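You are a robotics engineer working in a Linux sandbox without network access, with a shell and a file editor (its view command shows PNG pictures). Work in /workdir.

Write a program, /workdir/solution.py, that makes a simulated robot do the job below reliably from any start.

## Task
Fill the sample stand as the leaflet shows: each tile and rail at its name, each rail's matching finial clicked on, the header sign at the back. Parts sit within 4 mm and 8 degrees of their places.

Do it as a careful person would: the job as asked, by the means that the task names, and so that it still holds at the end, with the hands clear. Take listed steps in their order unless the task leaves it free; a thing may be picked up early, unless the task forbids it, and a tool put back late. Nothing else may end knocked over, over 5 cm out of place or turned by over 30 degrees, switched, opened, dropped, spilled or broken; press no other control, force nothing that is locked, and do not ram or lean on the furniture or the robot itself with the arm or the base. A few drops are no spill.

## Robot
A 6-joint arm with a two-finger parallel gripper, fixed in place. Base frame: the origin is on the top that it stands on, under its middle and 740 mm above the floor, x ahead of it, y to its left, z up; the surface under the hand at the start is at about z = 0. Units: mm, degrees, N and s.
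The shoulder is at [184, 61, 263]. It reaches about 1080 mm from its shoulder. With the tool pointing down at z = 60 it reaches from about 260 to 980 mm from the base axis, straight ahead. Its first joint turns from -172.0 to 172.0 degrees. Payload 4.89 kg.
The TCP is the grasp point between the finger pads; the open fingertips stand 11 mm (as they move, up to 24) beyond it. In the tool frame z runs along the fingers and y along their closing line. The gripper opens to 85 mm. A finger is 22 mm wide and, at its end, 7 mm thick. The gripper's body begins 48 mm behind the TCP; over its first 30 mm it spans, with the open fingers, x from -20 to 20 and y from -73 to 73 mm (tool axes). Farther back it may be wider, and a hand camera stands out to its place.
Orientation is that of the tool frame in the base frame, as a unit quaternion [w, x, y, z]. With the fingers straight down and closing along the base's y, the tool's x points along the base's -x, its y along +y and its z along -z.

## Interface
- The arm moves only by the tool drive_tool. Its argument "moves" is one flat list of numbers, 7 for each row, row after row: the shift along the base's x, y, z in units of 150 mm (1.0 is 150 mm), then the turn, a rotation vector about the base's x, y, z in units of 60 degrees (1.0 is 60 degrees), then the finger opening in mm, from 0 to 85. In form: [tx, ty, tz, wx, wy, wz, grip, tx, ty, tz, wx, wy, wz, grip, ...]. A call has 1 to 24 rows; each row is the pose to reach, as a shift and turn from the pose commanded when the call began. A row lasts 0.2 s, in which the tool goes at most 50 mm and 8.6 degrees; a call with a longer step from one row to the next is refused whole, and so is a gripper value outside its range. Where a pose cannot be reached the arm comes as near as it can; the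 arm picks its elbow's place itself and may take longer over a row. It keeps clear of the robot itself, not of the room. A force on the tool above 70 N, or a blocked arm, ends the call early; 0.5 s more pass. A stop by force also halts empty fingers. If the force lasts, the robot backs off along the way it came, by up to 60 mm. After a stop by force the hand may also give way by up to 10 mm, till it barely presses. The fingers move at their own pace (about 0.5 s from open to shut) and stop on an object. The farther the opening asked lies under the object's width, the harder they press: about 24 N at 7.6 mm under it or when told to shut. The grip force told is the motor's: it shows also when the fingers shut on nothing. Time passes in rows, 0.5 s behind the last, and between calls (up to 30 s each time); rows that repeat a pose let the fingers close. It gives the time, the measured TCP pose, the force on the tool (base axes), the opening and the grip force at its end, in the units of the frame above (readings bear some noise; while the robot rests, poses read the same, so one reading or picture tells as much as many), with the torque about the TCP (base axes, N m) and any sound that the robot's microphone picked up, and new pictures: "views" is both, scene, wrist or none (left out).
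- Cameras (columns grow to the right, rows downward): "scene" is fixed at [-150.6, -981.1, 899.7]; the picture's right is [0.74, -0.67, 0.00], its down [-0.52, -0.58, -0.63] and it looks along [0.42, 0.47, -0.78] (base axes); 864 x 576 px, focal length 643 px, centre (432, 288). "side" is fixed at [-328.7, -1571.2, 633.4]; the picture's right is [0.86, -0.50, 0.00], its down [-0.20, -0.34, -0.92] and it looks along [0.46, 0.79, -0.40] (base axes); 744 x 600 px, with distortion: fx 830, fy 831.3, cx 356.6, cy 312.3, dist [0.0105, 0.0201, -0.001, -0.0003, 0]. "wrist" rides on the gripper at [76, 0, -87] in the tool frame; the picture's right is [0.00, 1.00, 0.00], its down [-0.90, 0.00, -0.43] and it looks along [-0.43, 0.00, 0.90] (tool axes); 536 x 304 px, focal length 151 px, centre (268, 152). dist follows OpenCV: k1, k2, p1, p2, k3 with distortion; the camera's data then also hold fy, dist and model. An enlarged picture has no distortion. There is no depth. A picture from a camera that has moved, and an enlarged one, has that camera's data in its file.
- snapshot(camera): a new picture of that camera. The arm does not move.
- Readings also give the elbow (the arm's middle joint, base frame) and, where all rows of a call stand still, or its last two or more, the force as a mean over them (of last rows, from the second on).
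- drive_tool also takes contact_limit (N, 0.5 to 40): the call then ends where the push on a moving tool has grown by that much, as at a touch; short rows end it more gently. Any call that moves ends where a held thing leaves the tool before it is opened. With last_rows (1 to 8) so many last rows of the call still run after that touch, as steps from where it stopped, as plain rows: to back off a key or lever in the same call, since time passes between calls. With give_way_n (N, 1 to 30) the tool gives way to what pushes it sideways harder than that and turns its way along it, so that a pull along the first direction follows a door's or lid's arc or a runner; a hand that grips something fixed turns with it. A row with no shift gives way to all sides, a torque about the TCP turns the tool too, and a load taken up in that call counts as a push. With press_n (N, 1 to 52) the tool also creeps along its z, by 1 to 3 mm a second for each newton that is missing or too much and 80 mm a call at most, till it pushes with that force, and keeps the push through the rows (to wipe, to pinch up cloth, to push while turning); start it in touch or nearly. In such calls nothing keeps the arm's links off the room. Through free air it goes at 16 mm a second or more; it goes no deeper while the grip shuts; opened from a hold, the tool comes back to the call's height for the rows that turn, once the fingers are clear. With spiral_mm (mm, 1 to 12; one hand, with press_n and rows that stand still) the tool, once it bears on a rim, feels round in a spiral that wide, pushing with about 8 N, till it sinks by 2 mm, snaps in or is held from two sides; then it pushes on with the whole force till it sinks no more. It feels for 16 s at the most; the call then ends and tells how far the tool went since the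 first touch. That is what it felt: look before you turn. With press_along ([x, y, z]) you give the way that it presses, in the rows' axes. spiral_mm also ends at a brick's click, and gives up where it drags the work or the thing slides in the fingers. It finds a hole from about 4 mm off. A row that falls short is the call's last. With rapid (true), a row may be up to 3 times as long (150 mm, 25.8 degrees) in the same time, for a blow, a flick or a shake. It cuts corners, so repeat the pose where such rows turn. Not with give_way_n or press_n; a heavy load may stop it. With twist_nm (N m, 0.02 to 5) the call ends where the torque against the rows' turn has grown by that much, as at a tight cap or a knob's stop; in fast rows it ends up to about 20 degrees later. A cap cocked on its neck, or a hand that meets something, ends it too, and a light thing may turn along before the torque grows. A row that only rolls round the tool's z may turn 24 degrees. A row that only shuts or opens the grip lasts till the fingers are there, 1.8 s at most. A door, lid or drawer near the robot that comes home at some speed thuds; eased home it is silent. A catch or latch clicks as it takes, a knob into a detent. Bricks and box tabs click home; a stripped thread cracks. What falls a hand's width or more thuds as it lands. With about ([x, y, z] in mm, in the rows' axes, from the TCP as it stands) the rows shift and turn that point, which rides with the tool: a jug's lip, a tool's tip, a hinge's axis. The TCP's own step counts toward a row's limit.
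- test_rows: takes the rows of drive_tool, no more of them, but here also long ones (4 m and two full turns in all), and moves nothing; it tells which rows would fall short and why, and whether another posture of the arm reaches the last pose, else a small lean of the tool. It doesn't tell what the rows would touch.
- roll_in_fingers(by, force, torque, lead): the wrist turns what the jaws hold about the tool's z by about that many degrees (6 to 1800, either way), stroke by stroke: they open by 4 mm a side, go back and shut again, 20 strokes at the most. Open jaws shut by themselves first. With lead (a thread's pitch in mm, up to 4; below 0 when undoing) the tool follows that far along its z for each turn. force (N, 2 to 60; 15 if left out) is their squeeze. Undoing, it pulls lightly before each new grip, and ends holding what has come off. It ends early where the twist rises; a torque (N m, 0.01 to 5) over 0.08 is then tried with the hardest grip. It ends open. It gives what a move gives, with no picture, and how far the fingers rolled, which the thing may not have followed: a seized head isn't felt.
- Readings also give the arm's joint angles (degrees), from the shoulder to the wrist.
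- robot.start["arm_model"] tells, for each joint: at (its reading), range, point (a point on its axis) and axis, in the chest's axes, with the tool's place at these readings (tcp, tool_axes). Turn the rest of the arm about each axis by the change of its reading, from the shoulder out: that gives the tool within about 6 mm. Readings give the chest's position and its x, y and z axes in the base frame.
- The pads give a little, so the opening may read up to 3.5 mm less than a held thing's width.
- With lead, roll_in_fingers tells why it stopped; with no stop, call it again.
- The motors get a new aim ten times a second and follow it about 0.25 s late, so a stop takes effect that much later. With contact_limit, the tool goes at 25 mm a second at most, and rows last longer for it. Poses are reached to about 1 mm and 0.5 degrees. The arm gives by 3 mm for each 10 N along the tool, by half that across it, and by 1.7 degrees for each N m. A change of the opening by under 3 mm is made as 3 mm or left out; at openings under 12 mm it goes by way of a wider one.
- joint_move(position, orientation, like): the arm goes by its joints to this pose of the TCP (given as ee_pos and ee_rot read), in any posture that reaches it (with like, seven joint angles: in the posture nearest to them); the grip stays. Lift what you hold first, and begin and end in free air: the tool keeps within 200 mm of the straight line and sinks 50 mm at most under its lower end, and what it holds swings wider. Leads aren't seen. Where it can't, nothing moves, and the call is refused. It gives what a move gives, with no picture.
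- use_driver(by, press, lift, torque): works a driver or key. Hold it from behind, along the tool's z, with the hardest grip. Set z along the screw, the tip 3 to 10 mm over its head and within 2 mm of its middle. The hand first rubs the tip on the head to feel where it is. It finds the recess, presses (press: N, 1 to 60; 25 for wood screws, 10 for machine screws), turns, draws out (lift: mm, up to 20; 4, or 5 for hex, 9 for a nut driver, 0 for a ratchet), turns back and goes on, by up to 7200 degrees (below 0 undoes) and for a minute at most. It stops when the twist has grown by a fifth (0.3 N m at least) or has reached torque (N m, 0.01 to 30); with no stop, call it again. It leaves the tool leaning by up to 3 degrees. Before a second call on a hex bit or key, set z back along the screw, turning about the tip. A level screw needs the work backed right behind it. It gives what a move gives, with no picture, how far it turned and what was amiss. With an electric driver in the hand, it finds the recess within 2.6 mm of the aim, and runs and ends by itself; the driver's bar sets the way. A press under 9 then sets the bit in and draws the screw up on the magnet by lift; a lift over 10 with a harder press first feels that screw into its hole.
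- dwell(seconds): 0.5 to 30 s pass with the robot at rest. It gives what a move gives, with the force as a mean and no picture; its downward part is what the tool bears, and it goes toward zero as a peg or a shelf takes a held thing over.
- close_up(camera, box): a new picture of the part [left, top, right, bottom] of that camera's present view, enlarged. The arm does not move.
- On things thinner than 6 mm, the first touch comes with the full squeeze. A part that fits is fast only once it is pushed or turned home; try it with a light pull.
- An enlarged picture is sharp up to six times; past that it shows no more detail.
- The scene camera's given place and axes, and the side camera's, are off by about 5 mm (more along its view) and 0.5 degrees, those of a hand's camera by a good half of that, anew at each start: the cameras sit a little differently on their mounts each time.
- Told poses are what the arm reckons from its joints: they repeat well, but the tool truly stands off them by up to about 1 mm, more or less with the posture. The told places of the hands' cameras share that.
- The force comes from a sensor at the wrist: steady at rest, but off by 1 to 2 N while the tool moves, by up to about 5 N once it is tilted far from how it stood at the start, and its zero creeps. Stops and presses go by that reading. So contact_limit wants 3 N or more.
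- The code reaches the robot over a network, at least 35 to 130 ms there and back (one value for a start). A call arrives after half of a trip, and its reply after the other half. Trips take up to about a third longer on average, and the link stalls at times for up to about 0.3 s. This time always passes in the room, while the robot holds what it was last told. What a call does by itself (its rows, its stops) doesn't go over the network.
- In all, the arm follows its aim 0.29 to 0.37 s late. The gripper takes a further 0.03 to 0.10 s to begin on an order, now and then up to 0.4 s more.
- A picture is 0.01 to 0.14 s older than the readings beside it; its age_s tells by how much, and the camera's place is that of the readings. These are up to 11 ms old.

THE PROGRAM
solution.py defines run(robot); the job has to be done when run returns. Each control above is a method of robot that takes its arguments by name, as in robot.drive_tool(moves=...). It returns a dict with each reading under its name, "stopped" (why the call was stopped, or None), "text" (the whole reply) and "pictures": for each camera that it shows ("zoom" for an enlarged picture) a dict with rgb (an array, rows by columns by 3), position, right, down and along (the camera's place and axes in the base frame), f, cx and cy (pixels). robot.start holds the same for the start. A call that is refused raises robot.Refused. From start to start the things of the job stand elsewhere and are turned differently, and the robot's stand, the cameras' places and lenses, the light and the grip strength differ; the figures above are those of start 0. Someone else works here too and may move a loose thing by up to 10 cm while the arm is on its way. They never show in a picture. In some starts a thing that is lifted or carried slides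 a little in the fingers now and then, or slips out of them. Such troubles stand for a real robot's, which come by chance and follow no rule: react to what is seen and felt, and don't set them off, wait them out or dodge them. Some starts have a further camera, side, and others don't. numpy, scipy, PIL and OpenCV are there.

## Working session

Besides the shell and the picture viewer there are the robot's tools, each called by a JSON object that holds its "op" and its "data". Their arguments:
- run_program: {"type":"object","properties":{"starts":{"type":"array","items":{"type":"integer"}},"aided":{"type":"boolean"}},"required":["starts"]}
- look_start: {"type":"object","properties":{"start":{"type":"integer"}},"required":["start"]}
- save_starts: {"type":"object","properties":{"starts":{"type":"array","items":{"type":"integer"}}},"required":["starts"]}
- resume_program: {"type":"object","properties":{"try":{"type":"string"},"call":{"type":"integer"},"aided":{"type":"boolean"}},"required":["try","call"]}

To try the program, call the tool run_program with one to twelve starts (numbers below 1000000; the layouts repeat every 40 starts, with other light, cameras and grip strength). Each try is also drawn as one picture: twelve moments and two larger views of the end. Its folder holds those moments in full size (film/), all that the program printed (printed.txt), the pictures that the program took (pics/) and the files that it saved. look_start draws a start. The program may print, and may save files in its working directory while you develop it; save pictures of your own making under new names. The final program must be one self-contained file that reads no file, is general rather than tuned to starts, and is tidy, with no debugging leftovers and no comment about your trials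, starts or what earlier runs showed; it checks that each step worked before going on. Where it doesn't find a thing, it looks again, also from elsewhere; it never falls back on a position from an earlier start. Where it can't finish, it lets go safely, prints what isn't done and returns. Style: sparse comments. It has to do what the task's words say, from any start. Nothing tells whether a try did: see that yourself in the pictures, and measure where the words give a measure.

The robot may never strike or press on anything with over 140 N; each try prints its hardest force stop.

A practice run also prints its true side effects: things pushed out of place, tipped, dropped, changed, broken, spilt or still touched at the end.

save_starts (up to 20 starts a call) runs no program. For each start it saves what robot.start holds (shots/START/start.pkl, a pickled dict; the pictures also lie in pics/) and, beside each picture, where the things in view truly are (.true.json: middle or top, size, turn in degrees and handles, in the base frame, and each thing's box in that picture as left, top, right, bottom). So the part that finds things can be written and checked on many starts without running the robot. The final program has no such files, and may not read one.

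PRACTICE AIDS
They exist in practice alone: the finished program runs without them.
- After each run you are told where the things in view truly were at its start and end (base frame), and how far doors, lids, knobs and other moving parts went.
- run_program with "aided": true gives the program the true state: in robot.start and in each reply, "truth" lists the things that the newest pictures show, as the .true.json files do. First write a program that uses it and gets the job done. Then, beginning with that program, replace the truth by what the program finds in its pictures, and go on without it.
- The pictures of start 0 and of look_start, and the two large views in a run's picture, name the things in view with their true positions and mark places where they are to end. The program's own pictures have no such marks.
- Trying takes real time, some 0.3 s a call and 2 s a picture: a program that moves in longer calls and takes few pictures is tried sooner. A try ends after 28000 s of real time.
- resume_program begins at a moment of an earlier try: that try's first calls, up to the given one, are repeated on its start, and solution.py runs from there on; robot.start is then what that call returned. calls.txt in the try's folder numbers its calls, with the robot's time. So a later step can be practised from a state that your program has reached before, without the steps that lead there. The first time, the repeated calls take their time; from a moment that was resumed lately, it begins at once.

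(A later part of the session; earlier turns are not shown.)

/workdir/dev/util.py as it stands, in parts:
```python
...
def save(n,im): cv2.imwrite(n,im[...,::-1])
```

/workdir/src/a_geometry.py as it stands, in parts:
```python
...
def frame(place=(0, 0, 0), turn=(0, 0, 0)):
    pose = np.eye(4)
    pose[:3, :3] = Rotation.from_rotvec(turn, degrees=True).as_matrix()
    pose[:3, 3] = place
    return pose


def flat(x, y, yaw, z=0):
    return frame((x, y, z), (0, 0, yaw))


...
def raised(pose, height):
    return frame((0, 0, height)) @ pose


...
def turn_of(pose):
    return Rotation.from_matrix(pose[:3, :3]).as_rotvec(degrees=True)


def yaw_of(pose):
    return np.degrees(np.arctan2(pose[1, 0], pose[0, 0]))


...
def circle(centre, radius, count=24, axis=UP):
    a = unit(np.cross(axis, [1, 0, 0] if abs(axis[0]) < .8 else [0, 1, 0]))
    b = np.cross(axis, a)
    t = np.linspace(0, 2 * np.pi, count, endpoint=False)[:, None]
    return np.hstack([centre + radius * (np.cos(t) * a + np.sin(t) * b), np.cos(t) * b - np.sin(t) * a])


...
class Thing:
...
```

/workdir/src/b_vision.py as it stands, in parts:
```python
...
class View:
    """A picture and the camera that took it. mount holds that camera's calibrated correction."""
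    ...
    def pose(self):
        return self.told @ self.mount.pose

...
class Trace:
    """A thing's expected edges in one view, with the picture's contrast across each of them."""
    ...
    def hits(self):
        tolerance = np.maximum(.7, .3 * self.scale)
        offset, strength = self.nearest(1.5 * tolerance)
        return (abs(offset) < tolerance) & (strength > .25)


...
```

View /workdir/start0/pics/000_scene.png

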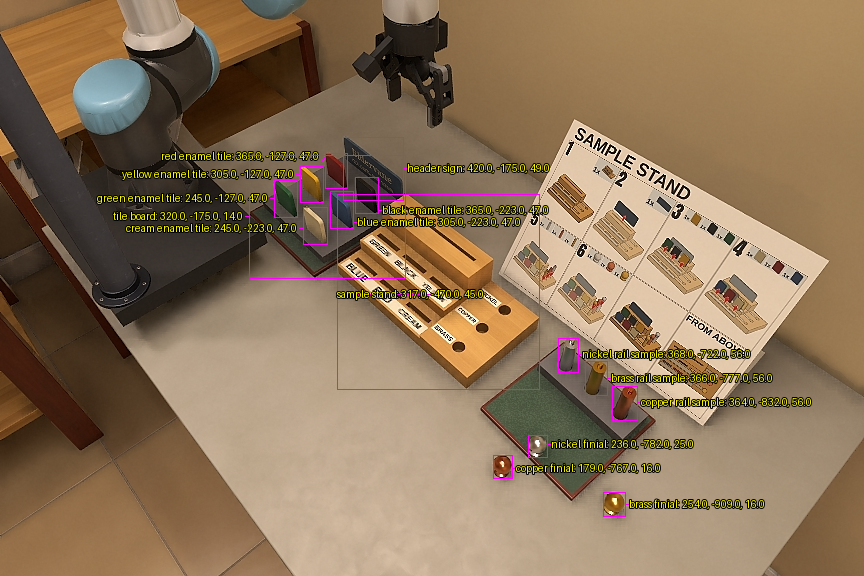

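View /workdir/start0/pics/000_wrist.png

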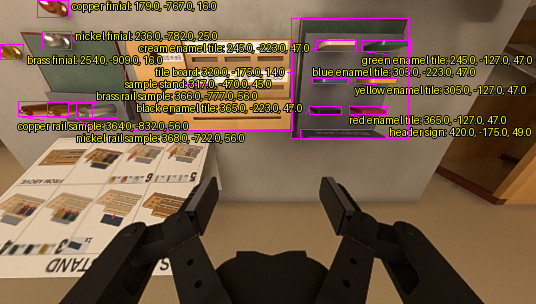

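```bash
cd /workdir; sed -n '/^def run/,$p' runs/006_start6/solution.py; sed -n '/^def run/,$p' runs/004_start6/solution.py; cut -c1-200 runs/006_start6/printed.txt | head -30
```

```text
def run(robot):
    a = Arm2(robot)
    S, T, B = (519.1,-299.1,180), (818.1,-339.3,182.8), (229.1,-318.7,180)
    def job(name, src, hs, dst, hd, og, g, top):
        print('=====', name)
        a.go([*a.cp[:2], 240]); a.go([*src[:2], 240], down(hs), og)
        a.go(src + [0,0,40]); a.zoom(src-[0,0,15], 2.5)
        a.go(src, contact_limit=8, tag='at')
        a.go(grip=g, tag='shut')
        a.go(src + [0,0,30], step=15, tag='lift')
        a.go([*src[:2], 240], tag='up'); a.zoom(a.p+[0,0,-20], 2.5)
        a.go([*dst[:2], 240], down(hd), tag='over')
        a.go(dst + [0,0,6], tag='near'); a.zoom(a.p+[0,0,-35], 3); a.zoom(a.p+[0,0,-20],5,'scene')
        r=a.go(dst - [0,0,top], step=4, contact_limit=6, tag='in')
        a.go(hold=2,tag='still')
        if 'finial' in name or a.p[2] > dst[2]-4:
            r=a.go(hold=3, press_n=30 if 'finial' in name else 10, spiral_mm=3, tag='press'); print(r['text'])
            a.go(hold=2,tag='still')
        a.zoom(a.p+[0,0,-35], 3)
        a.go(grip=og, tag='open'); a.go(a.cp + [0,0,60], tag='off')
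    job('header', at(T,0,100,84), 2.8, at(S,-55,60,90+73), 0, 20, 0, 30)
    job('yellow', at(T,-48,-15,85), 2.8, at(S,15,4,50+74), 0, 20, 0, 30)
    job('cream', at(T,48,-75,85), 2.8, at(S,15,-51,26+74), 0, 20, 0, 30)
    job('nickel rail', at(B,-55,50,88), 0, at(S,115,54,34+77), 0, 36, 0, 35)
    job('brass rail', at(B,0,50,88), 0, at(S,115,-54,34+77), 0, 36, 0, 35)
    job('nickel finial', np.array([296.1,-178,18.5+14]), 0, at(S,115,54,104+32.5), 0, 44, 0, 20)
    job('brass finial', np.array([174.1,-273.7,27.5+14]), 0, at(S,115,-54,104+32.5), 0, 44, 0, 20)
    a.go([*a.cp[:2], 260]); a.zoom(at(S,115,0,90),6,'scene'); a.zoom(at(S,115,0,90),6,'side')
    pickle.dump(a.log, open('log.pkl','wb'))
def run(robot):
    a = Arm(robot)
    for pt, dist, head, lean, k in [((520,-300,45),420,-90,0,2),((520,-300,45),380,-90,-22,1.8),((520,-300,45),380,0,0,1.5),((520,-300,45),380,-180,0,1.5),
                               ((570,-300,60),280,-90,0,2),((420,-300,35),280,-90,0,2),((420,-300,35),280,-180,-10,2),((570,-300,60),280,-180,0,2),
                               ((800,-320,50),380,-90,0,1.8),((800,-320,50),380,0,0,1.8),((230,-340,50),320,-90,0,1.8),((230,-340,50),320,-150,0,1.8)]:
        R = down(head, lean); p = a.aim(pt, dist, R)
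        if abs(a.err(p,R)[1][2])>120: a.move(a.p,down(-90))
        r = a.move(p, R)
        print(p.round(), a.err(p, R), r['stopped'], r['joint angles'], r['force'])
        r = a.move(p, R); print('   ', a.err(p, R))
        a.zoom(pt, k)
    print(r['text'])
    print(robot.test_rows(moves=[0,0,0,0,0,0,85, 0,1,-1,0,0,0,85,0,2,-1,0,0,0,85]))
    a.snap()
    pickle.dump(a.log, open('log.pkl','wb'))
===== header
at t 10.9 [822.6, -439.2, 84.7] err [-0.4 -0.   0.7] F [-0.5, 0.2, 0.4] M [-0.02, -0.05, 0.0] o 20.1 0.1 None {}
shut t 12.2 [822.6, -439.4, 84.8] err [-0.4 -0.2  0.8] F [-0.5, -0.4, 0.5] M [-0.08, -0.03, 0.01] o 4.9 40.2 None {'mean force': [-0.36, -0.44, 0.58]}
lift t 13.6 [822.5, -439.4, 114.7] err [-0.5 -0.2  0.7] F [-0.3, 0.0, -0.9] M [-0.01, -0.04, -0.02] o 4.9 40.7 None {}
up t 15.3 [822.9, -438.9, 240.0] err [-0.1  0.3  0. ] F [-0.4, 0.0, -1.5] M [0.0, -0.04, -0.01] o 4.9 40.4 None {}
over t 17.8 [573.8, -359.4, 240.6] err [-0.3 -0.3  0.6] F [0.0, -0.4, -1.2] M [0.05, 0.01, -0.01] o 4.9 40.7 None {}
near t 19.2 [573.5, -359.2, 169.6] err [-0.6 -0.1  0.6] F [-0.4, -0.4, -0.4] M [0.06, -0.06, -0.02] o 4.9 40.2 None {}
in t 21.5 [574.2, -359.8, 151.8] err [ 0.1 -0.7 18.8] F [0.1, 0.0, 0.3] M [-0.04, -0.08, 0.0] o 4.9 40.7 stopped in row 7: the force on the tool changed by as much as was asked; the commanded pose now
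still t 22.8 [574.2, -359.8, 151.8] err [0. 0. 0.] F [0.2, -0.1, 0.2] M [0.0, -0.08, 0.0] o 4.9 40.5 None {'mean force': [0.13, -0.08, 0.33]}
open t 24.7 [573.5, -359.0, 151.8] err [-0.7  0.8  0. ] F [0.4, -0.1, -0.1] M [0.0, 0.08, 0.0] o 20.1 0.0 None {'mean force': [0.15, -0.12, 0.17]}
off t 26.1 [573.9, -359.3, 212.3] err [-0.3  0.5  0.5] F [-0.1, 0.1, 0.1] M [-0.03, -0.02, -0.02] o 20.1 0.0 None {}
===== yellow
at t 34.0 [865.0, -321.2, 84.6] err [-0.3  0.8 -0.4] F [-0.4, -0.2, 0.0] M [0.03, -0.05, 0.0] o 20.1 0.0 None {}
shut t 35.3 [865.0, -321.6, 84.7] err [-0.3  0.4 -0.3] F [-0.3, -2.1, 0.2] M [-0.09, -0.03, 0.04] o 8.0 42.1 None {'mean force': [-0.15, -1.46, 0.19]}
lift t 36.7 [864.8, -321.2, 114.7] err [-0.5  0.8 -0.3] F [-0.2, -0.2, -1.3] M [0.01, -0.02, -0.02] o 8.0 43.0 None {}
up t 38.4 [865.0, -321.2, 239.9] err [-0.3  0.8 -0.1] F [-0.2, 0.0, -1.1] M [0.0, -0.02, -0.02] o 8.0 43.2 None {}
over t 41.5 [503.9, -302.3, 239.9] err [-0.2  0.8 -0.1] F [0.0, -0.1, -0.9] M [0.02, 0.01, -0.01] o 8.0 43.1 None {}
near t 43.0 [503.9, -302.1, 129.6] err [-0.2  1.  -0.4] F [-0.3, -0.2, -0.8] M [0.02, -0.03, 0.0] o 8.0 42.9 None {}
in t 45.5 [504.0, -303.2, 107.7] err [-0.1 -0.1 13.7] F [0.1, -0.8, 1.0] M [0.01, -0.02, 0.01] o 8.0 42.9 stopped in row 8: the force on the tool changed by as much as was asked; the commanded pose no
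still t 46.9 [503.8, -302.9, 107.7] err [-0.2  0.3  0. ] F [1.2, -2.5, -0.2] M [-0.06, -0.11, 0.02] o 8.0 43.3 None {'mean force': [1.01, -1.86, -0.07]}
open t 48.4 [503.7, -302.7, 107.5] err [-0.3  0.5 -0.2] F [-0.1, 0.1, 0.1] M [-0.03, -0.01, 0.01] o 20.1 0.0 None {'mean force': [0.21, -0.52, 0.11]}
off t 49.7 [503.8, -302.6, 167.8] err [-0.2  0.6  0.1] F [0.1, 0.0, -0.4] M [0.0, 0.03, -0.01] o 20.1 0.1 None {}
===== cream
at t 57.6 [766.5, -266.0, 84.7] err [ 0.   0.7 -0.3] F [-0.1, 0.2, 0.3] M [-0.03, 0.0, 0.0] o 20.1 0.0 None {}
shut t 59.0 [766.5, -266.4, 84.8] err [ 0.   0.3 -0.2] F [-0.2, -2.1, 0.1] M [-0.13, -0.03, 0.02] o 8.0 42.6 None {'mean force': [-0.06, -1.28, 0.0]}
lift t 60.4 [765.7, -265.7, 114.9] err [-0.8  1.  -0.1] F [-0.2, 0.2, -1.3] M [-0.03, -0.01, -0.02] o 8.0 43.1 None {}
up t 62.1 [765.9, -265.8, 239.6] err [-0.6  0.9 -0.4] F [0.1, 0.2, -1.0] M [-0.04, 0.03, -0.01] o 8.0 42.6 None {}
over t 64.6 [503.9, -246.8, 240.1] err [-0.2  1.3  0.1] F [0.0, -0.2, -1.3] M [0.01, 0.0, -0.01] o 8.0 42.2 None {}
near t 66.3 [504.2, -247.2, 106.1] err [0.1 0.9 0.1] F [0.1, -0.5, -1.0] M [0.07, 0.03, 0.0] o 8.0 42.8 None {}
in t 68.8 [504.1, -247.9, 83.9] err [ 0.   0.2 13.9] F [0.0, -0.2, 1.2] M [0.0, 0.03, -0.01] o 8.0 42.7 stopped in row 8: the force on the tool changed by as much as was asked; the commanded pose now 
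```

```bash
cd /workdir; python3 -c "
import pickle,numpy as np
for r in ('004','006'):
    L=pickle.load(open(f'runs/{r}_start6/log.pkl','rb'))
    for i,p in enumerate(L): print(r,i,p['cam'],p['rgb'].shape,round(p['f']),np.round(p['p']),np.round(p['R'][:,2],2),np.round(p['R'][:,0],2))
print(L[0].keys())
"; cat /tmp/tr.py; cat /tmp/mont.py
```

```text
004 0 wrist (304, 536, 3) 303 [ 520. -196.  337.] [-0.  0. -1.] [-0.  1.  0.]
004 1 wrist (304, 536, 3) 272 [ 520. -314.  316.] [ 0.    0.37 -0.93] [0.   0.93 0.37]
004 2 wrist (304, 536, 3) 227 [ 433. -300.  301.] [-0.    0.01 -1.  ] [-1.  0.  0.]
004 3 wrist (304, 536, 3) 227 [ 608. -300.  301.] [-0. -0. -1.] [ 1.  0. -0.]
004 4 wrist (304, 536, 3) 303 [ 571. -255.  225.] [ 0.01  0.   -1.  ] [-0.  1.  0.]
004 5 wrist (304, 536, 3) 303 [ 420. -255.  201.] [-0. -0. -1.] [ 0.01  1.   -0.  ]
004 6 wrist (304, 536, 3) 303 [ 436. -300.  205.] [ 0.17  0.   -0.99] [0.99 0.   0.17]
004 7 wrist (304, 536, 3) 303 [ 614. -300.  226.] [ 0. -0. -1.] [1. 0. 0.]
004 8 wrist (304, 536, 3) 272 [ 800. -232.  306.] [-0.    0.01 -1.  ] [-0.    1.    0.01]
004 9 wrist (304, 536, 3) 272 [ 712. -320.  306.] [-0. -0. -1.] [-1.    0.01  0.  ]
004 10 wrist (304, 536, 3) 272 [ 230. -278.  251.] [ 0. -0. -1.] [-0.  1. -0.]
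004 11 wrist (304, 536, 3) 272 [ 284. -309.  252.] [-0.    0.01 -1.  ] [ 0.87  0.5  -0.  ]
004 12 wrist (304, 536, 3) 151 [ 284. -309.  252.] [-0.    0.01 -1.  ] [ 0.87  0.5  -0.  ]
006 0 wrist (304, 536, 3) 378 [ 822. -439.  125.] [ 0.  0. -1.] [-1.   -0.05 -0.  ]
006 1 wrist (304, 536, 3) 378 [ 823. -439.  240.] [-0. -0. -1.] [-1.   -0.05  0.  ]
006 2 wrist (304, 536, 3) 454 [ 574. -359.  170.] [ 0.  0. -1.] [-1.  0.  0.]
006 3 scene (576, 864, 3) 3139 [ 574. -359.  170.] [ 0.  0. -1.] [-1.  0.  0.]
006 4 wrist (304, 536, 3) 454 [ 574. -360.  152.] [ 0.  0. -1.] [-1.  0. -0.]
006 5 wrist (304, 536, 3) 378 [ 865. -321.  125.] [ 0.  0. -1.] [-1.   -0.05 -0.  ]
006 6 wrist (304, 536, 3) 378 [ 865. -321.  240.] [ 0.  0. -1.] [-1.   -0.05 -0.  ]
006 7 wrist (304, 536, 3) 454 [ 504. -302.  130.] [-0.  0. -1.] [-1. -0.  0.]
006 8 scene (576, 864, 3) 3139 [ 504. -302.  130.] [-0.  0. -1.] [-1. -0.  0.]
006 9 wrist (304, 536, 3) 454 [ 504. -303.  108.] [ 0. -0. -1.] [-1. -0. -0.]
006 10 wrist (304, 536, 3) 378 [ 766. -266.  125.] [ 0.  0. -1.] [-1.   -0.05 -0.  ]
006 11 wrist (304, 536, 3) 378 [ 766. -266.  240.] [ 0.  0. -1.] [-1.   -0.05 -0.  ]
006 12 wrist (304, 536, 3) 454 [ 504. -247.  106.] [ 0. -0. -1.] [-1. -0. -0.]
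006 13 scene (576, 864, 3) 3139 [ 504. -247.  106.] [ 0. -0. -1.] [-1. -0. -0.]
006 14 wrist (304, 536, 3) 454 [ 504. -248.   84.] [ 0.   -0.01 -1.  ] [-1. -0. -0.]
006 15 wrist (304, 536, 3) 378 [ 284. -368.  128.] [ 0.  0. -1.] [-1. -0. -0.]
006 16 wrist (304, 536, 3) 378 [ 284. -367.  240.] [ 0.  0. -1.] [-1. -0. -0.]
006 17 wrist (304, 536, 3) 454 [ 404. -352.  117.] [ 0.  0. -1.] [-1. -0. -0.]
006 18 scene (576, 864, 3) 3139 [ 404. -352.  117.] [ 0.  0. -1.] [-1. -0. -0.]
006 19 wrist (304, 536, 3) 454 [ 404. -353.   87.] [ 0.   -0.01 -1.  ] [-1. -0. -0.]
006 20 wrist (304, 536, 3) 378 [ 229. -368.  128.] [-0.  0. -1.] [-1. -0.  0.]
006 21 wrist (304, 536, 3) 378 [ 229. -368.  240.] [-0.  0. -1.] [-1. -0.  0.]
006 22 wrist (304, 536, 3) 454 [ 405. -244.  117.] [ 0.  0. -1.] [-1. -0. -0.]
006 23 scene (576, 864, 3) 3139 [ 405. -244.  117.] [ 0.  0. -1.] [-1. -0. -0.]
006 24 wrist (304, 536, 3) 454 [ 404. -245.   87.] [ 0.  0. -1.] [-1. -0. -0.]
006 25 wrist (304, 536, 3) 378 [ 296. -177.   72.] [ 0.  0. -1.] [-1. -0. -0.]
006 26 wrist (304, 536, 3) 378 [ 296. -177.  240.] [-0.  0. -1.] [-1. -0. -0.]
006 27 wrist (304, 536, 3) 454 [ 404. -352.  142.] [ 0.  0. -1.] [-1. -0. -0.]
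006 28 scene (576, 864, 3) 3139 [ 404. -352.  142.] [ 0.  0. -1.] [-1. -0. -0.]
006 29 wrist (304, 536, 3) 454 [ 404. -355.  124.] [ 0.  0. -1.] [-1.    0.01 -0.  ]
006 30 wrist (304, 536, 3) 378 [ 174. -273.   79.] [ 0.  0. -1.] [-1. -0. -0.]
006 31 wrist (304, 536, 3) 378 [ 174. -273.  237.] [ 0. -0. -1.] [-1. -0.  0.]
006 32 wrist (304, 536, 3) 454 [ 404. -244.  140.] [ 0. -0. -1.] [-1. -0. -0.]
006 33 scene (576, 864, 3) 3139 [ 404. -244.  140.] [ 0. -0. -1.] [-1. -0. -0.]
006 34 wrist (304, 536, 3) 454 [ 405. -242.  124.] [ 0.   -0.01 -1.  ] [-1. -0. -0.]
006 35 scene (576, 864, 3) 3767 [ 404. -241.  257.] [-0. -0. -1.] [-1. -0.  0.]
006 36 side (603, 744, 3) 4983 [ 404. -241.  257.] [-0. -0. -1.] [-1. -0.  0.]
dict_keys(['position', 'right', 'down', 'along', 'f', 'cx', 'cy', 'age_s', 'rgb', 'p', 'R', 'cam'])
import json,pickle,sys,glob,numpy as np
for i in range(int(sys.argv[1]),int(sys.argv[2])):
    T={}
    for f in glob.glob(f'shots/{i}/pics/*.true.json'):
        for t in json.load(open(f))['things']: T[t['name']]=t
    s=pickle.load(open(f'shots/{i}/start.pkl','rb'))
    st=T['sample stand']
    c=np.array(st['centre'][:2]);a=np.radians(st['yaw'])
    R=np.array([[np.cos(a),np.sin(a)],[-np.sin(a),np.cos(a)]])
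    def rel(n):
        if n not in T: return None
        t=T[n]; return tuple(int(round(v)) for v in R@(np.array(t['centre'][:2])-c))+(int(t['foot_top_z'][0]),int(t['yaw']-st['yaw']))
    print(i,'stand',st['centre'],st['yaw'],'ee',s['ee_pos'],s['ee_rot'],'cam',s['pictures']['scene']['position'],list(s['pictures']),s['pictures']['wrist']['f'],len(T))
    print('    board',rel('tile board'),'rail',rel('brass rail sample'),'fin',[rel(m+' finial')[:3] for m in('brass','copper','nickel') if rel(m+' finial')])
import sys
from PIL import Image
out,cols,scale=sys.argv[1],int(sys.argv[2]),float(sys.argv[3])
ims=[Image.open(f).convert('RGB') for f in sys.argv[4:]]
ims=[i.resize((int(i.size[0]*scale),int(i.size[1]*scale)),Image.LANCZOS) for i in ims]
W=max(i.size[0] for i in ims);H=max(i.size[1] for i in ims)
M=Image.new('RGB',(cols*W,((len(ims)+cols-1)//cols)*H))
for k,i in enumerate(ims): M.paste(i,((k%cols)*W,(k//cols)*H))
M.save(out)
```

```bash
cd /workdir; cat > dev/lib.py <<'EOF'
import sys,pickle,json,glob,time
exec(''.join(open(f).read() for f in sorted(glob.glob('/workdir/src/[ab]_*.py'))))
from PIL import Image
np.set_printoptions(precision=2,suppress=True,linewidth=160)
def overlay(view,things,scale=2,others=()):
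    im=cv2.resize(np.clip(view.rgb,0,255).astype(np.uint8),None,fx=scale,fy=scale,interpolation=cv2.INTER_CUBIC)
    for t in things:
        tr=Trace(t.shape,t.pose,view,[o for o in others if o is not t])
        if not len(tr.points): continue
        for p,h in zip(tr.pixels,tr.hits()):
            cv2.circle(im,tuple(int(v) for v in np.rint(((p+.5)*scale-.5)*16)),16,(0,255,0) if h else (255,0,0),-1,cv2.LINE_AA,4)
    return im
def mont(ims,name,cols=2):
    H=max(i.shape[0] for i in ims);W=max(i.shape[1] for i in ims)
    M=np.zeros((H*((len(ims)+cols-1)//cols),W*cols,3),np.uint8)
    for k,i in enumerate(ims): M[(k//cols)*H:(k//cols)*H+i.shape[0],(k%cols)*W:(k%cols)*W+i.shape[1]]=i
    Image.fromarray(M).save(name)
def desc(p): return f'{p[:3,3]} yaw {yaw_of(p):.2f} up {np.degrees(p[:2,2])}'
EOF
cat > dev/t_fit.py <<'EOF'
exec(open('/workdir/dev/lib.py').read())
A=pickle.load(open('/workdir/runs/004_start6/log.pkl','rb')); B=pickle.load(open('/workdir/runs/006_start6/log.pkl','rb'))
mount=Thing('m',None,np.eye(4))
def camT(c):
    T=np.eye(4); T[:3,:3]=Rotation.from_matrix(np.array([c['right'],c['down'],c['along']]).T).as_matrix(); T[:3,3]=c['position']; return T
def tool(c):
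    T=np.eye(4); T[:3,:3]=c['R']; T[:3,3]=c['p']; return T
rel=[inv(tool(c))@camT(c) for c in A]
print(np.array([np.r_[r[:3,3],turn_of(inv(rel[0])@r)] for r in rel]))
M=np.eye(4); M[:3,:3]=Rotation.from_matrix([r[:3,:3] for r in rel]).mean().as_matrix(); M[:3,3]=np.mean([r[:3,3] for r in rel],0)
def mk(c,o=85):
    T=camT(c); t=tool(c); t[:3,:3]=T[:3,:3]@M[:3,:3].T
    return View(c,t@M,mount,t,o)
if __name__=='__main__':
  stand=Thing('s',STAND,flat(523,-296,178))
  V=[mk(c) for c in A[:8]]
  for sel in ([0,2,3,4],[1,5,6,7],range(8),[0,3],[4,7]):
    mount.pose=np.eye(4); stand.pose=flat(523,-296,178); t=time.time()
    s=fit(stand,[V[i] for i in sel[:1]],[6,6,1,.4,.4,2],jumps=2); 
    s2=fit(stand,[V[i] for i in sel],[3,3,.7,.15,.15,1],mount_spread=[2,2,3,.35,.35,.35],jumps=2)
    print(round(s,2),round(s2,2),desc(stand.pose),mount.pose[:3,3],turn_of(mount.pose),round(time.time()-t,1))
  mount.pose=np.eye(4);fit(stand,V,[3,3,.7,.15,.15,1],mount_spread=[2,2,3,.35,.35,.35],jumps=2)
  mont([overlay(v,[stand]) for v in V[:8:2]],'/tmp/o.png')
EOF
python3 dev/t_fit.py
```

```text
[[ 77.07  -0.96 -87.47  -0.    -0.    -0.  ]
 [ 77.14  -0.63 -86.87   0.05  -0.1   -0.03]
 [ 77.15   0.92 -87.09  -0.05  -0.03  -0.09]
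 [ 75.45  -0.85 -87.5    0.08  -0.11  -0.08]
 [ 77.53  -0.77 -87.5    0.03  -0.08  -0.09]
 [ 77.15  -1.05 -87.42   0.01  -0.03  -0.04]
 [ 75.77  -0.9  -87.75   0.1   -0.11  -0.01]
 [ 75.48  -0.75 -87.05   0.02  -0.16  -0.06]
 [ 77.34  -0.38 -87.15  -0.07  -0.03  -0.12]
 [ 77.06   1.26 -87.3   -0.04  -0.02   0.01]
 [ 77.26  -0.78 -87.42   0.02   0.01  -0.11]
 [ 76.26  -1.43 -87.42   0.08  -0.08  -0.1 ]
 [ 76.26  -1.43 -87.32   0.08  -0.08  -0.1 ]]
0.99 0.98 [ 519.92 -300.14    1.15] yaw -179.91 up [-0.01  0.11] [ 0.39 -0.1  -0.07] [-0.02 -0.07  0.24] 0.6
0.98 0.98 [ 519.96 -299.67   -0.33] yaw -179.94 up [ 0.05 -0.03] [0.31 0.   1.13] [ 0.1  -0.04  0.27] 0.5
0.99 0.98 [ 520.03 -299.93    0.29] yaw 179.95 up [0.   0.03] [0.77 0.05 0.64] [ 0.07 -0.11  0.38] 0.5
0.99 0.98 [ 519.96 -300.09    1.08] yaw -179.66 up [-0.    0.09] [-0.13  0.8   0.02] [0.11 0.01 0.01] 0.3
0.98 0.99 [ 520.32 -300.21    1.09] yaw -179.65 up [ 0.03 -0.04] [ 0.24  0.36 -0.04] [ 0.09  0.04 -0.  ] 0.3
```

View /tmp/o.png

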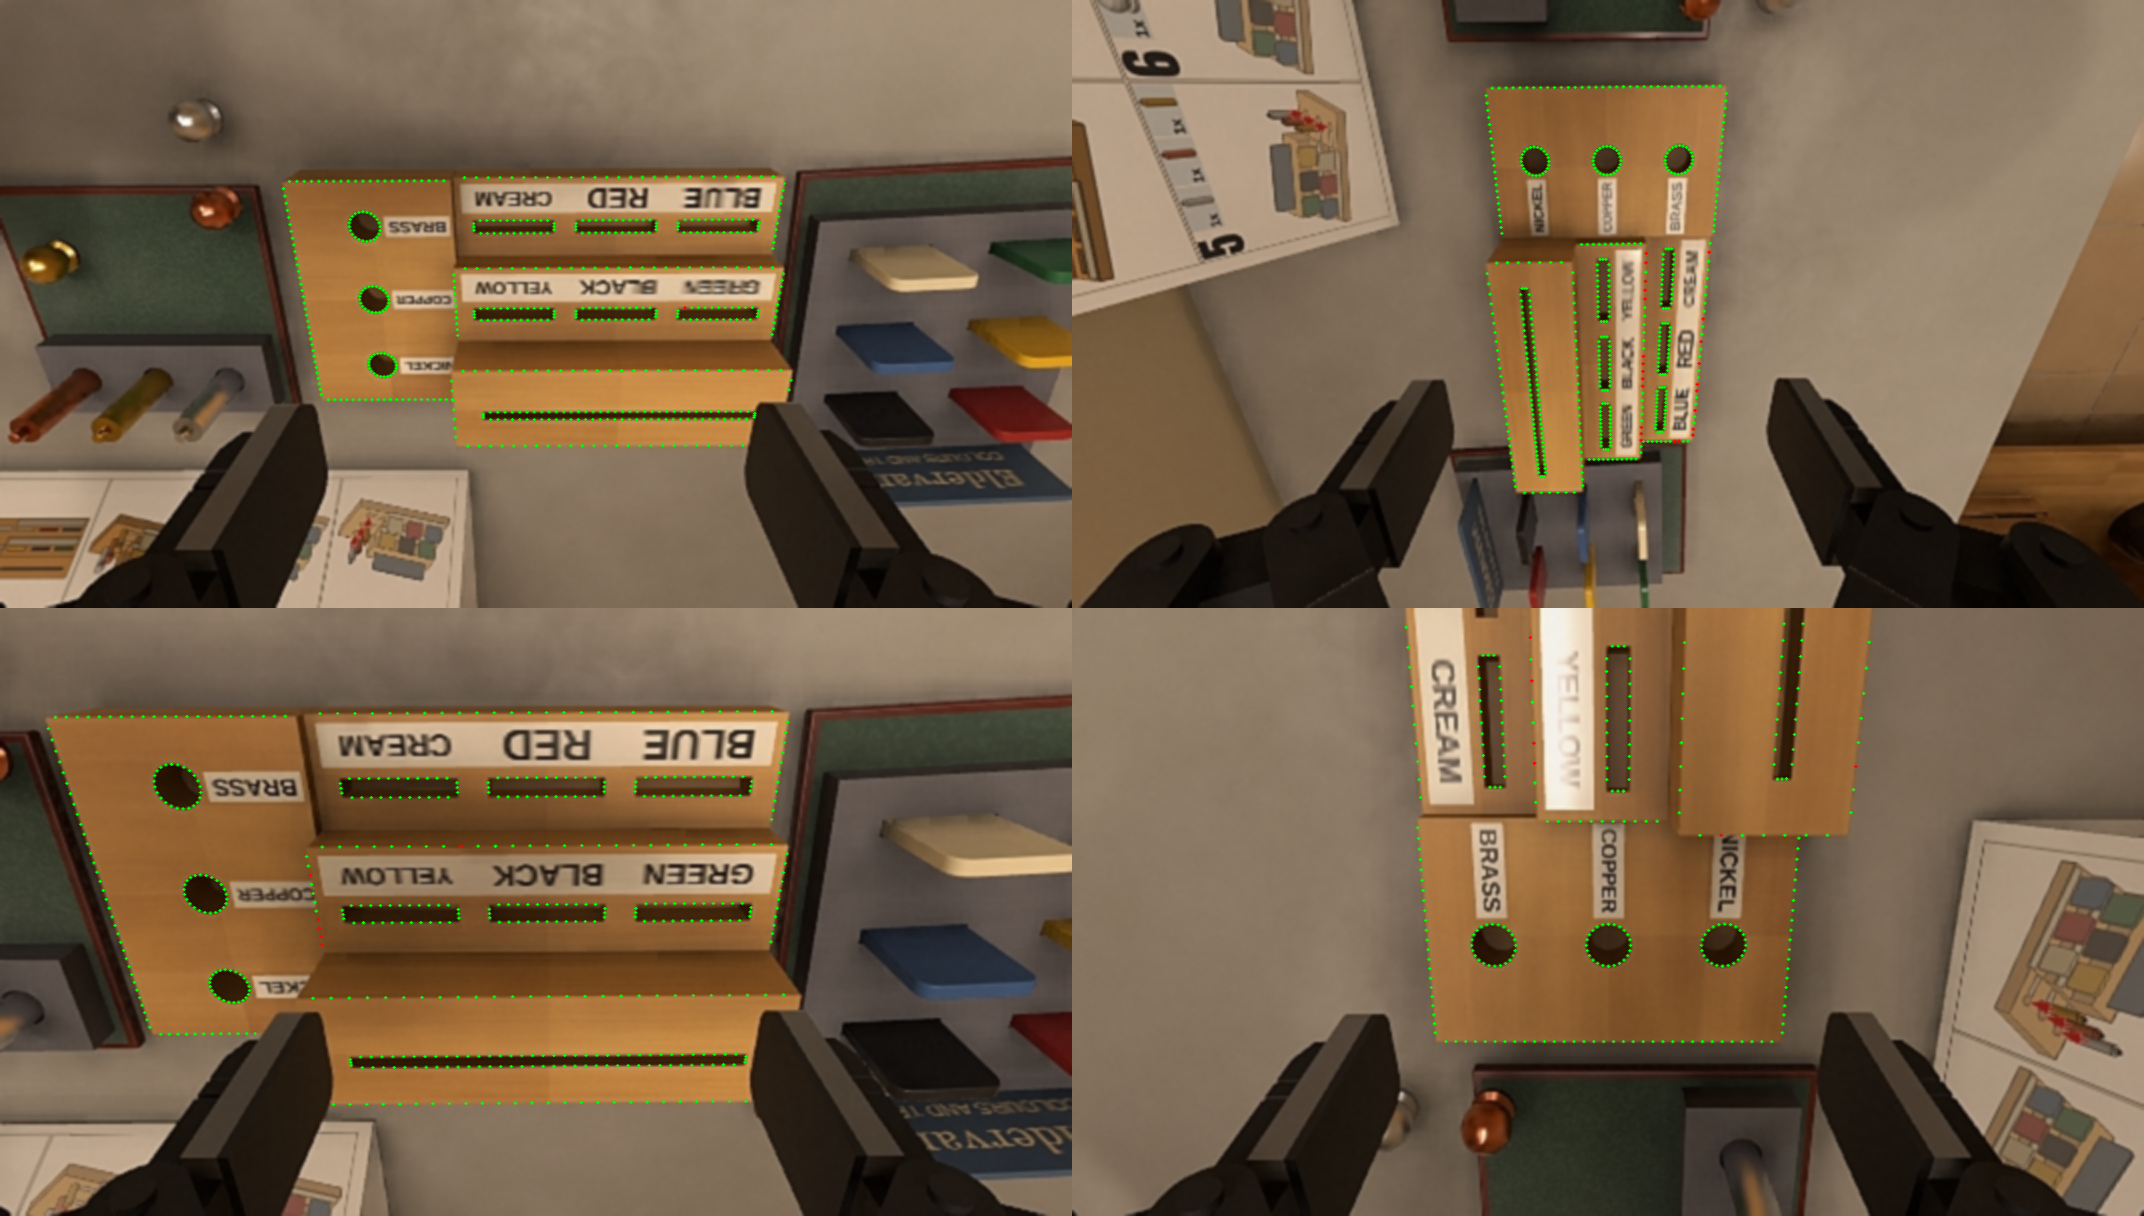

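```bash
cd /workdir; cat > dev/t_fit2.py <<'EOF'
__name__='x'
exec(open('/workdir/dev/t_fit.py').read())
stand=Thing('s',STAND,flat(520,-300,180)); V=[mk(c) for c in A]
fit(stand,V[:8],[3,3,.7,.15,.15,1],mount_spread=[2,2,3,.35,.35,.35],jumps=2)
tb=Thing('tb',TILE_BOARD,flat(818,-340,183)); rb=Thing('rb',RAIL_BOARD,flat(230,-320,180))
tiles=[Thing('t',TILE,tb.pose@frame(b)) for b in TILE_BERTHS]+[Thing('h',SIGN,tb.pose@frame(SIGN_BERTH))]
rails=[Thing('r',RAIL,rb.pose@frame(b)) for b in RAIL_BERTHS]
fins=[Thing('f',FINIAL,frame(p)) for p in ((175,-275,9),(302,-236,9),(297,-179,0))]
allt=[stand,tb,rb]+tiles+rails+fins
print(fit(tb,V[8:10],[4,4,.7,.15,.15,1],allt),desc(tb.pose)); print(fit(rb,V[10:12],[4,4,.7,.15,.15,1],allt),desc(rb.pose))
for t in tiles:
    s=fit(t,V[8:10],[1.5,1.5,1,2,1,1],allt); print(round(s,2),desc(inv(tb.pose)@t.pose))
for t in rails:
    s=fit(t,V[10:12],[1.5,1.5,1,2,2,0],allt); print(round(s,2),desc(inv(rb.pose)@t.pose))
for t in fins:
    s=fit(t,V[10:12],[3,3,1,1,1,0],allt); print(round(s,2),desc(t.pose))
mont([overlay(v,allt,others=allt) for v in V[8:12]],'/tmp/o.png')
EOF
python3 dev/t_fit2.py
```

```text
[[ 77.07  -0.96 -87.47  -0.    -0.    -0.  ]
 [ 77.14  -0.63 -86.87   0.05  -0.1   -0.03]
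 [ 77.15   0.92 -87.09  -0.05  -0.03  -0.09]
 [ 75.45  -0.85 -87.5    0.08  -0.11  -0.08]
 [ 77.53  -0.77 -87.5    0.03  -0.08  -0.09]
 [ 77.15  -1.05 -87.42   0.01  -0.03  -0.04]
 [ 75.77  -0.9  -87.75   0.1   -0.11  -0.01]
 [ 75.48  -0.75 -87.05   0.02  -0.16  -0.06]
 [ 77.34  -0.38 -87.15  -0.07  -0.03  -0.12]
 [ 77.06   1.26 -87.3   -0.04  -0.02   0.01]
 [ 77.26  -0.78 -87.42   0.02   0.01  -0.11]
 [ 76.26  -1.43 -87.42   0.08  -0.08  -0.1 ]
 [ 76.26  -1.43 -87.32   0.08  -0.08  -0.1 ]]
0.7592592592592593 [ 818.39 -340.37    0.41] yaw -177.28 up [-0.03  0.04]
0.88 [ 229.93 -320.43   -0.25] yaw 179.84 up [0.04 0.06]
0.88 [-48.21 -74.77  10.08] yaw 0.56 up [0.15 0.14]
0.93 [-48.39 -13.77  10.46] yaw -0.17 up [ 0.18 -0.84]
0.94 [-48.26  45.14  10.45] yaw -0.12 up [0.17 0.2 ]
0.87 [ 48.69 -74.6   10.18] yaw 0.43 up [-0.35  0.02]
0.94 [ 48.14 -13.96  10.27] yaw -0.33 up [-0.23 -0.68]
0.96 [48.   45.21 10.18] yaw -0.08 up [-0.11  0.29]
0.94 [ -0.1  100.03  10.32] yaw -0.08 up [-0.28  0.51]
0.81 [-55.24  46.91  11.02] yaw 0.16 up [0.21 2.13]
0.85 [ 0.15 48.88 10.65] yaw 0.16 up [0.16 0.93]
0.77 [55.77 48.58 10.99] yaw 0.17 up [-0.3   0.99]
0.66 [ 174.26 -275.01    8.83] yaw -0.00 up [0.39 0.35]
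0.74 [ 301.79 -235.87    8.44] yaw 0.00 up [ 0.11 -0.18]
0.67 [ 297.38 -178.98   -0.45] yaw -0.00 up [-0.1 -0.2]
```

View /tmp/o.png

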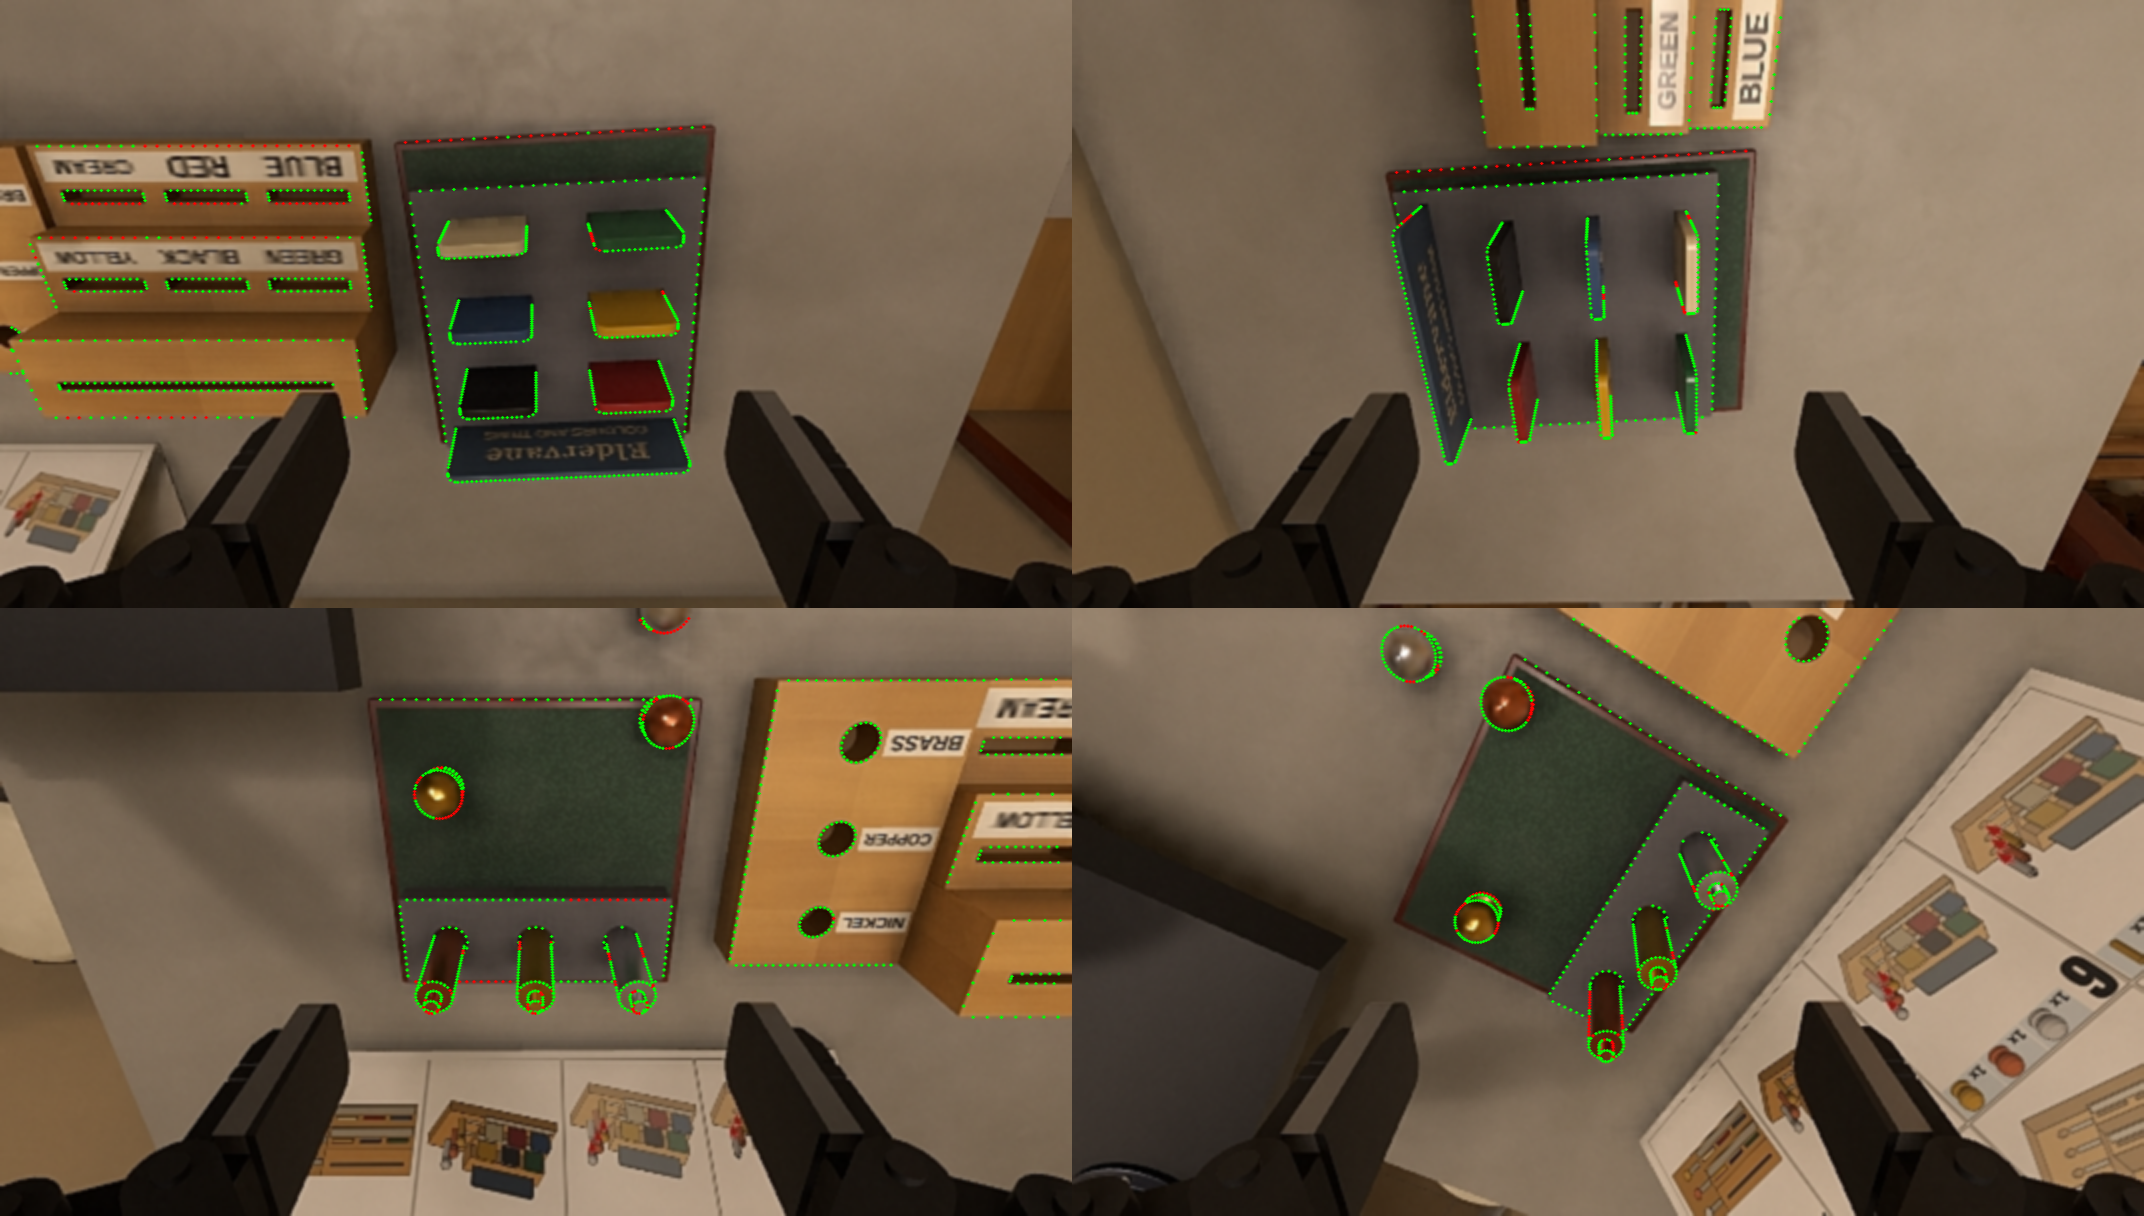

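```bash
cd /workdir; cat > dev/t_fit3.py <<'EOF'
__name__='x'
exec(open('/workdir/dev/t_fit.py').read())
stand=Thing('s',STAND,flat(520,-300,180)); V=[mk(c) for c in A]
fit(stand,V[:8],[3,3,.7,.15,.15,1],mount_spread=[2,2,3,.35,.35,.35],jumps=2)
tb=Thing('tb',TILE_BOARD,flat(818.4,-340.3,182.8)); rb=Thing('rb',RAIL_BOARD,flat(230,-320,180))
tiles=[Thing('t',TILE,tb.pose@frame(b)) for b in TILE_BERTHS]+[Thing('h',SIGN,tb.pose@frame(SIGN_BERTH))]
rails=[Thing('r',RAIL,rb.pose@frame(b)) for b in RAIL_BERTHS]
fins=[Thing('f',FINIAL,frame(p)) for p in ((175,-275,9),(302,-236,9),(297,-179,0))]
allt=[stand,tb,rb]+tiles+rails+fins
ims=[]
for j,(t,og,zg) in enumerate(((tiles[6],20,84),(tiles[1],20,85),(tiles[3],20,85),(rails[0],36,88),(rails[1],36,88),(fins[2],44,32.5))):
    v=mk(B[5*j],og); p0=t.pose
    s=fit(t,[v],[1.5,1.5,.5,1,1,1],allt); print(j,'hover',round(s,2),desc(inv(p0)@t.pose)); ims.append(overlay(v,[t],1.3,allt))
    g=v.tool.copy(); g[2,3]=zg; held=inv(g)@t.pose; held[1,3]=0
    for k in (1,2):
        v=mk(B[5*j+k],t.shape.thickness); t.pose=v.tool@held
        s=fit(t,[v],[1.5,.5,1.5,1,2,1],allt); h=inv(v.tool)@t.pose; print('  held',round(s,2),h[:3,3],np.degrees(h[:2,2]), h[:3,0])
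        if k==2:
            s0=stand.pose; s=fit(stand,[v],[1,1,.3,.1,.1,.3],allt); print('  stand',round(s,2),desc(stand.pose),'part',desc(inv(stand.pose)@t.pose))
        ims.append(overlay(v,[t,stand],1.3,allt))
    t.pose=raised(t.pose,-17)
mont(ims[:9],'/tmp/o.png',3);mont(ims[9:],'/tmp/o2.png',3)
EOF
python3 dev/t_fit3.py | tail -n +14
```

```text
0 hover 0.91 [0.04 0.13 0.02] yaw 0.03 up [-0.06  0.04]
  held 0.87 [-0.96 -0.05 73.54] [0.34 0.16] [1.   0.   0.01]
  held 0.79 [-1.1  -0.04 73.84] [0.55 0.11] [1.   0.   0.01]
  stand 0.85 [ 519.86 -299.51    0.19] yaw 179.94 up [-0.    0.02] part [-54.81  59.66  95.55] yaw 0.11 up [ 0.54 -0.05]
1 hover 0.87 [ 0.14 -0.49 -0.04] yaw 0.01 up [0.06 0.3 ]
  held 0.85 [ 1.32 -0.33 73.37] [-2.18  0.3 ] [ 1.    0.01 -0.04]
  held 0.89 [ 1.36 -0.13 72.64] [-1.12  0.2 ] [ 1.    0.   -0.02]
  stand 0.85 [ 519.74 -299.46    0.06] yaw 179.98 up [0.   0.05] part [17.28  2.57 56.9 ] yaw -0.27 up [-1.18  0.04]
2 hover 0.94 [ 0.04 -0.45  0.06] yaw 0.21 up [ 0.12 -0.05]
  held 0.88 [ 2.04 -0.15 72.94] [-1.46  0.35] [ 1.   -0.   -0.03]
  held 0.88 [ 2.29 -0.01 72.01] [-1.98  0.19] [ 1.   -0.   -0.03]
  stand 0.8 [ 519.74 -299.94    0.09] yaw 180.00 up [-0.    0.04] part [ 17.62 -52.67  34.03] yaw 0.24 up [-1.83 -0.17]
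3 hover 0.89 [-0.42 -0.37  0.12] yaw 0.00 up [ 0.18 -0.01]
  held 0.86 [-1.87  0.27 77.41] [-0.15 -0.11] [ 1.  0. -0.]
  held 0.89 [-1.63  0.15 77.12] [-0.14 -0.05] [ 1.  0. -0.]
  stand 0.85 [ 519.84 -300.05    0.03] yaw 179.83 up [-0.02  0.03] part [114.21  52.31  39.57] yaw 0.15 up [-0.07  0.12]
4 hover 0.87 [-0.59 -0.58  0.04] yaw 0.00 up [ 0.32 -0.05]
  held 0.88 [-1.92 -0.22 77.07] [-0.03  0.37] [ 1.  0. -0.]
  held 0.9 [-1.83 -0.24 77.19] [-0.13  0.37] [ 1.  0. -0.]
  stand 0.75 [ 519.8  -300.02    0.06] yaw 179.97 up [-0.02  0.04] part [113.37 -55.31  40.02] yaw 0.03 up [-0.13 -0.26]
5 hover 0.75 [ 0.27 -0.03  0.09] yaw -0.00 up [-0.32 -0.09]
  held 0.72 [-0.58  0.05 31.66] [0.33 0.13] [-1.   -0.   -0.01]
  held 0.74 [-0.7   0.   31.52] [-0.04  0.  ] [-1. -0.  0.]
  stand 0.84 [ 519.72 -300.11    0.01] yaw 179.84 up [-0.03  0.05] part [114.69  52.68 110.59] yaw -179.84 up [-0.05  0.09]
```

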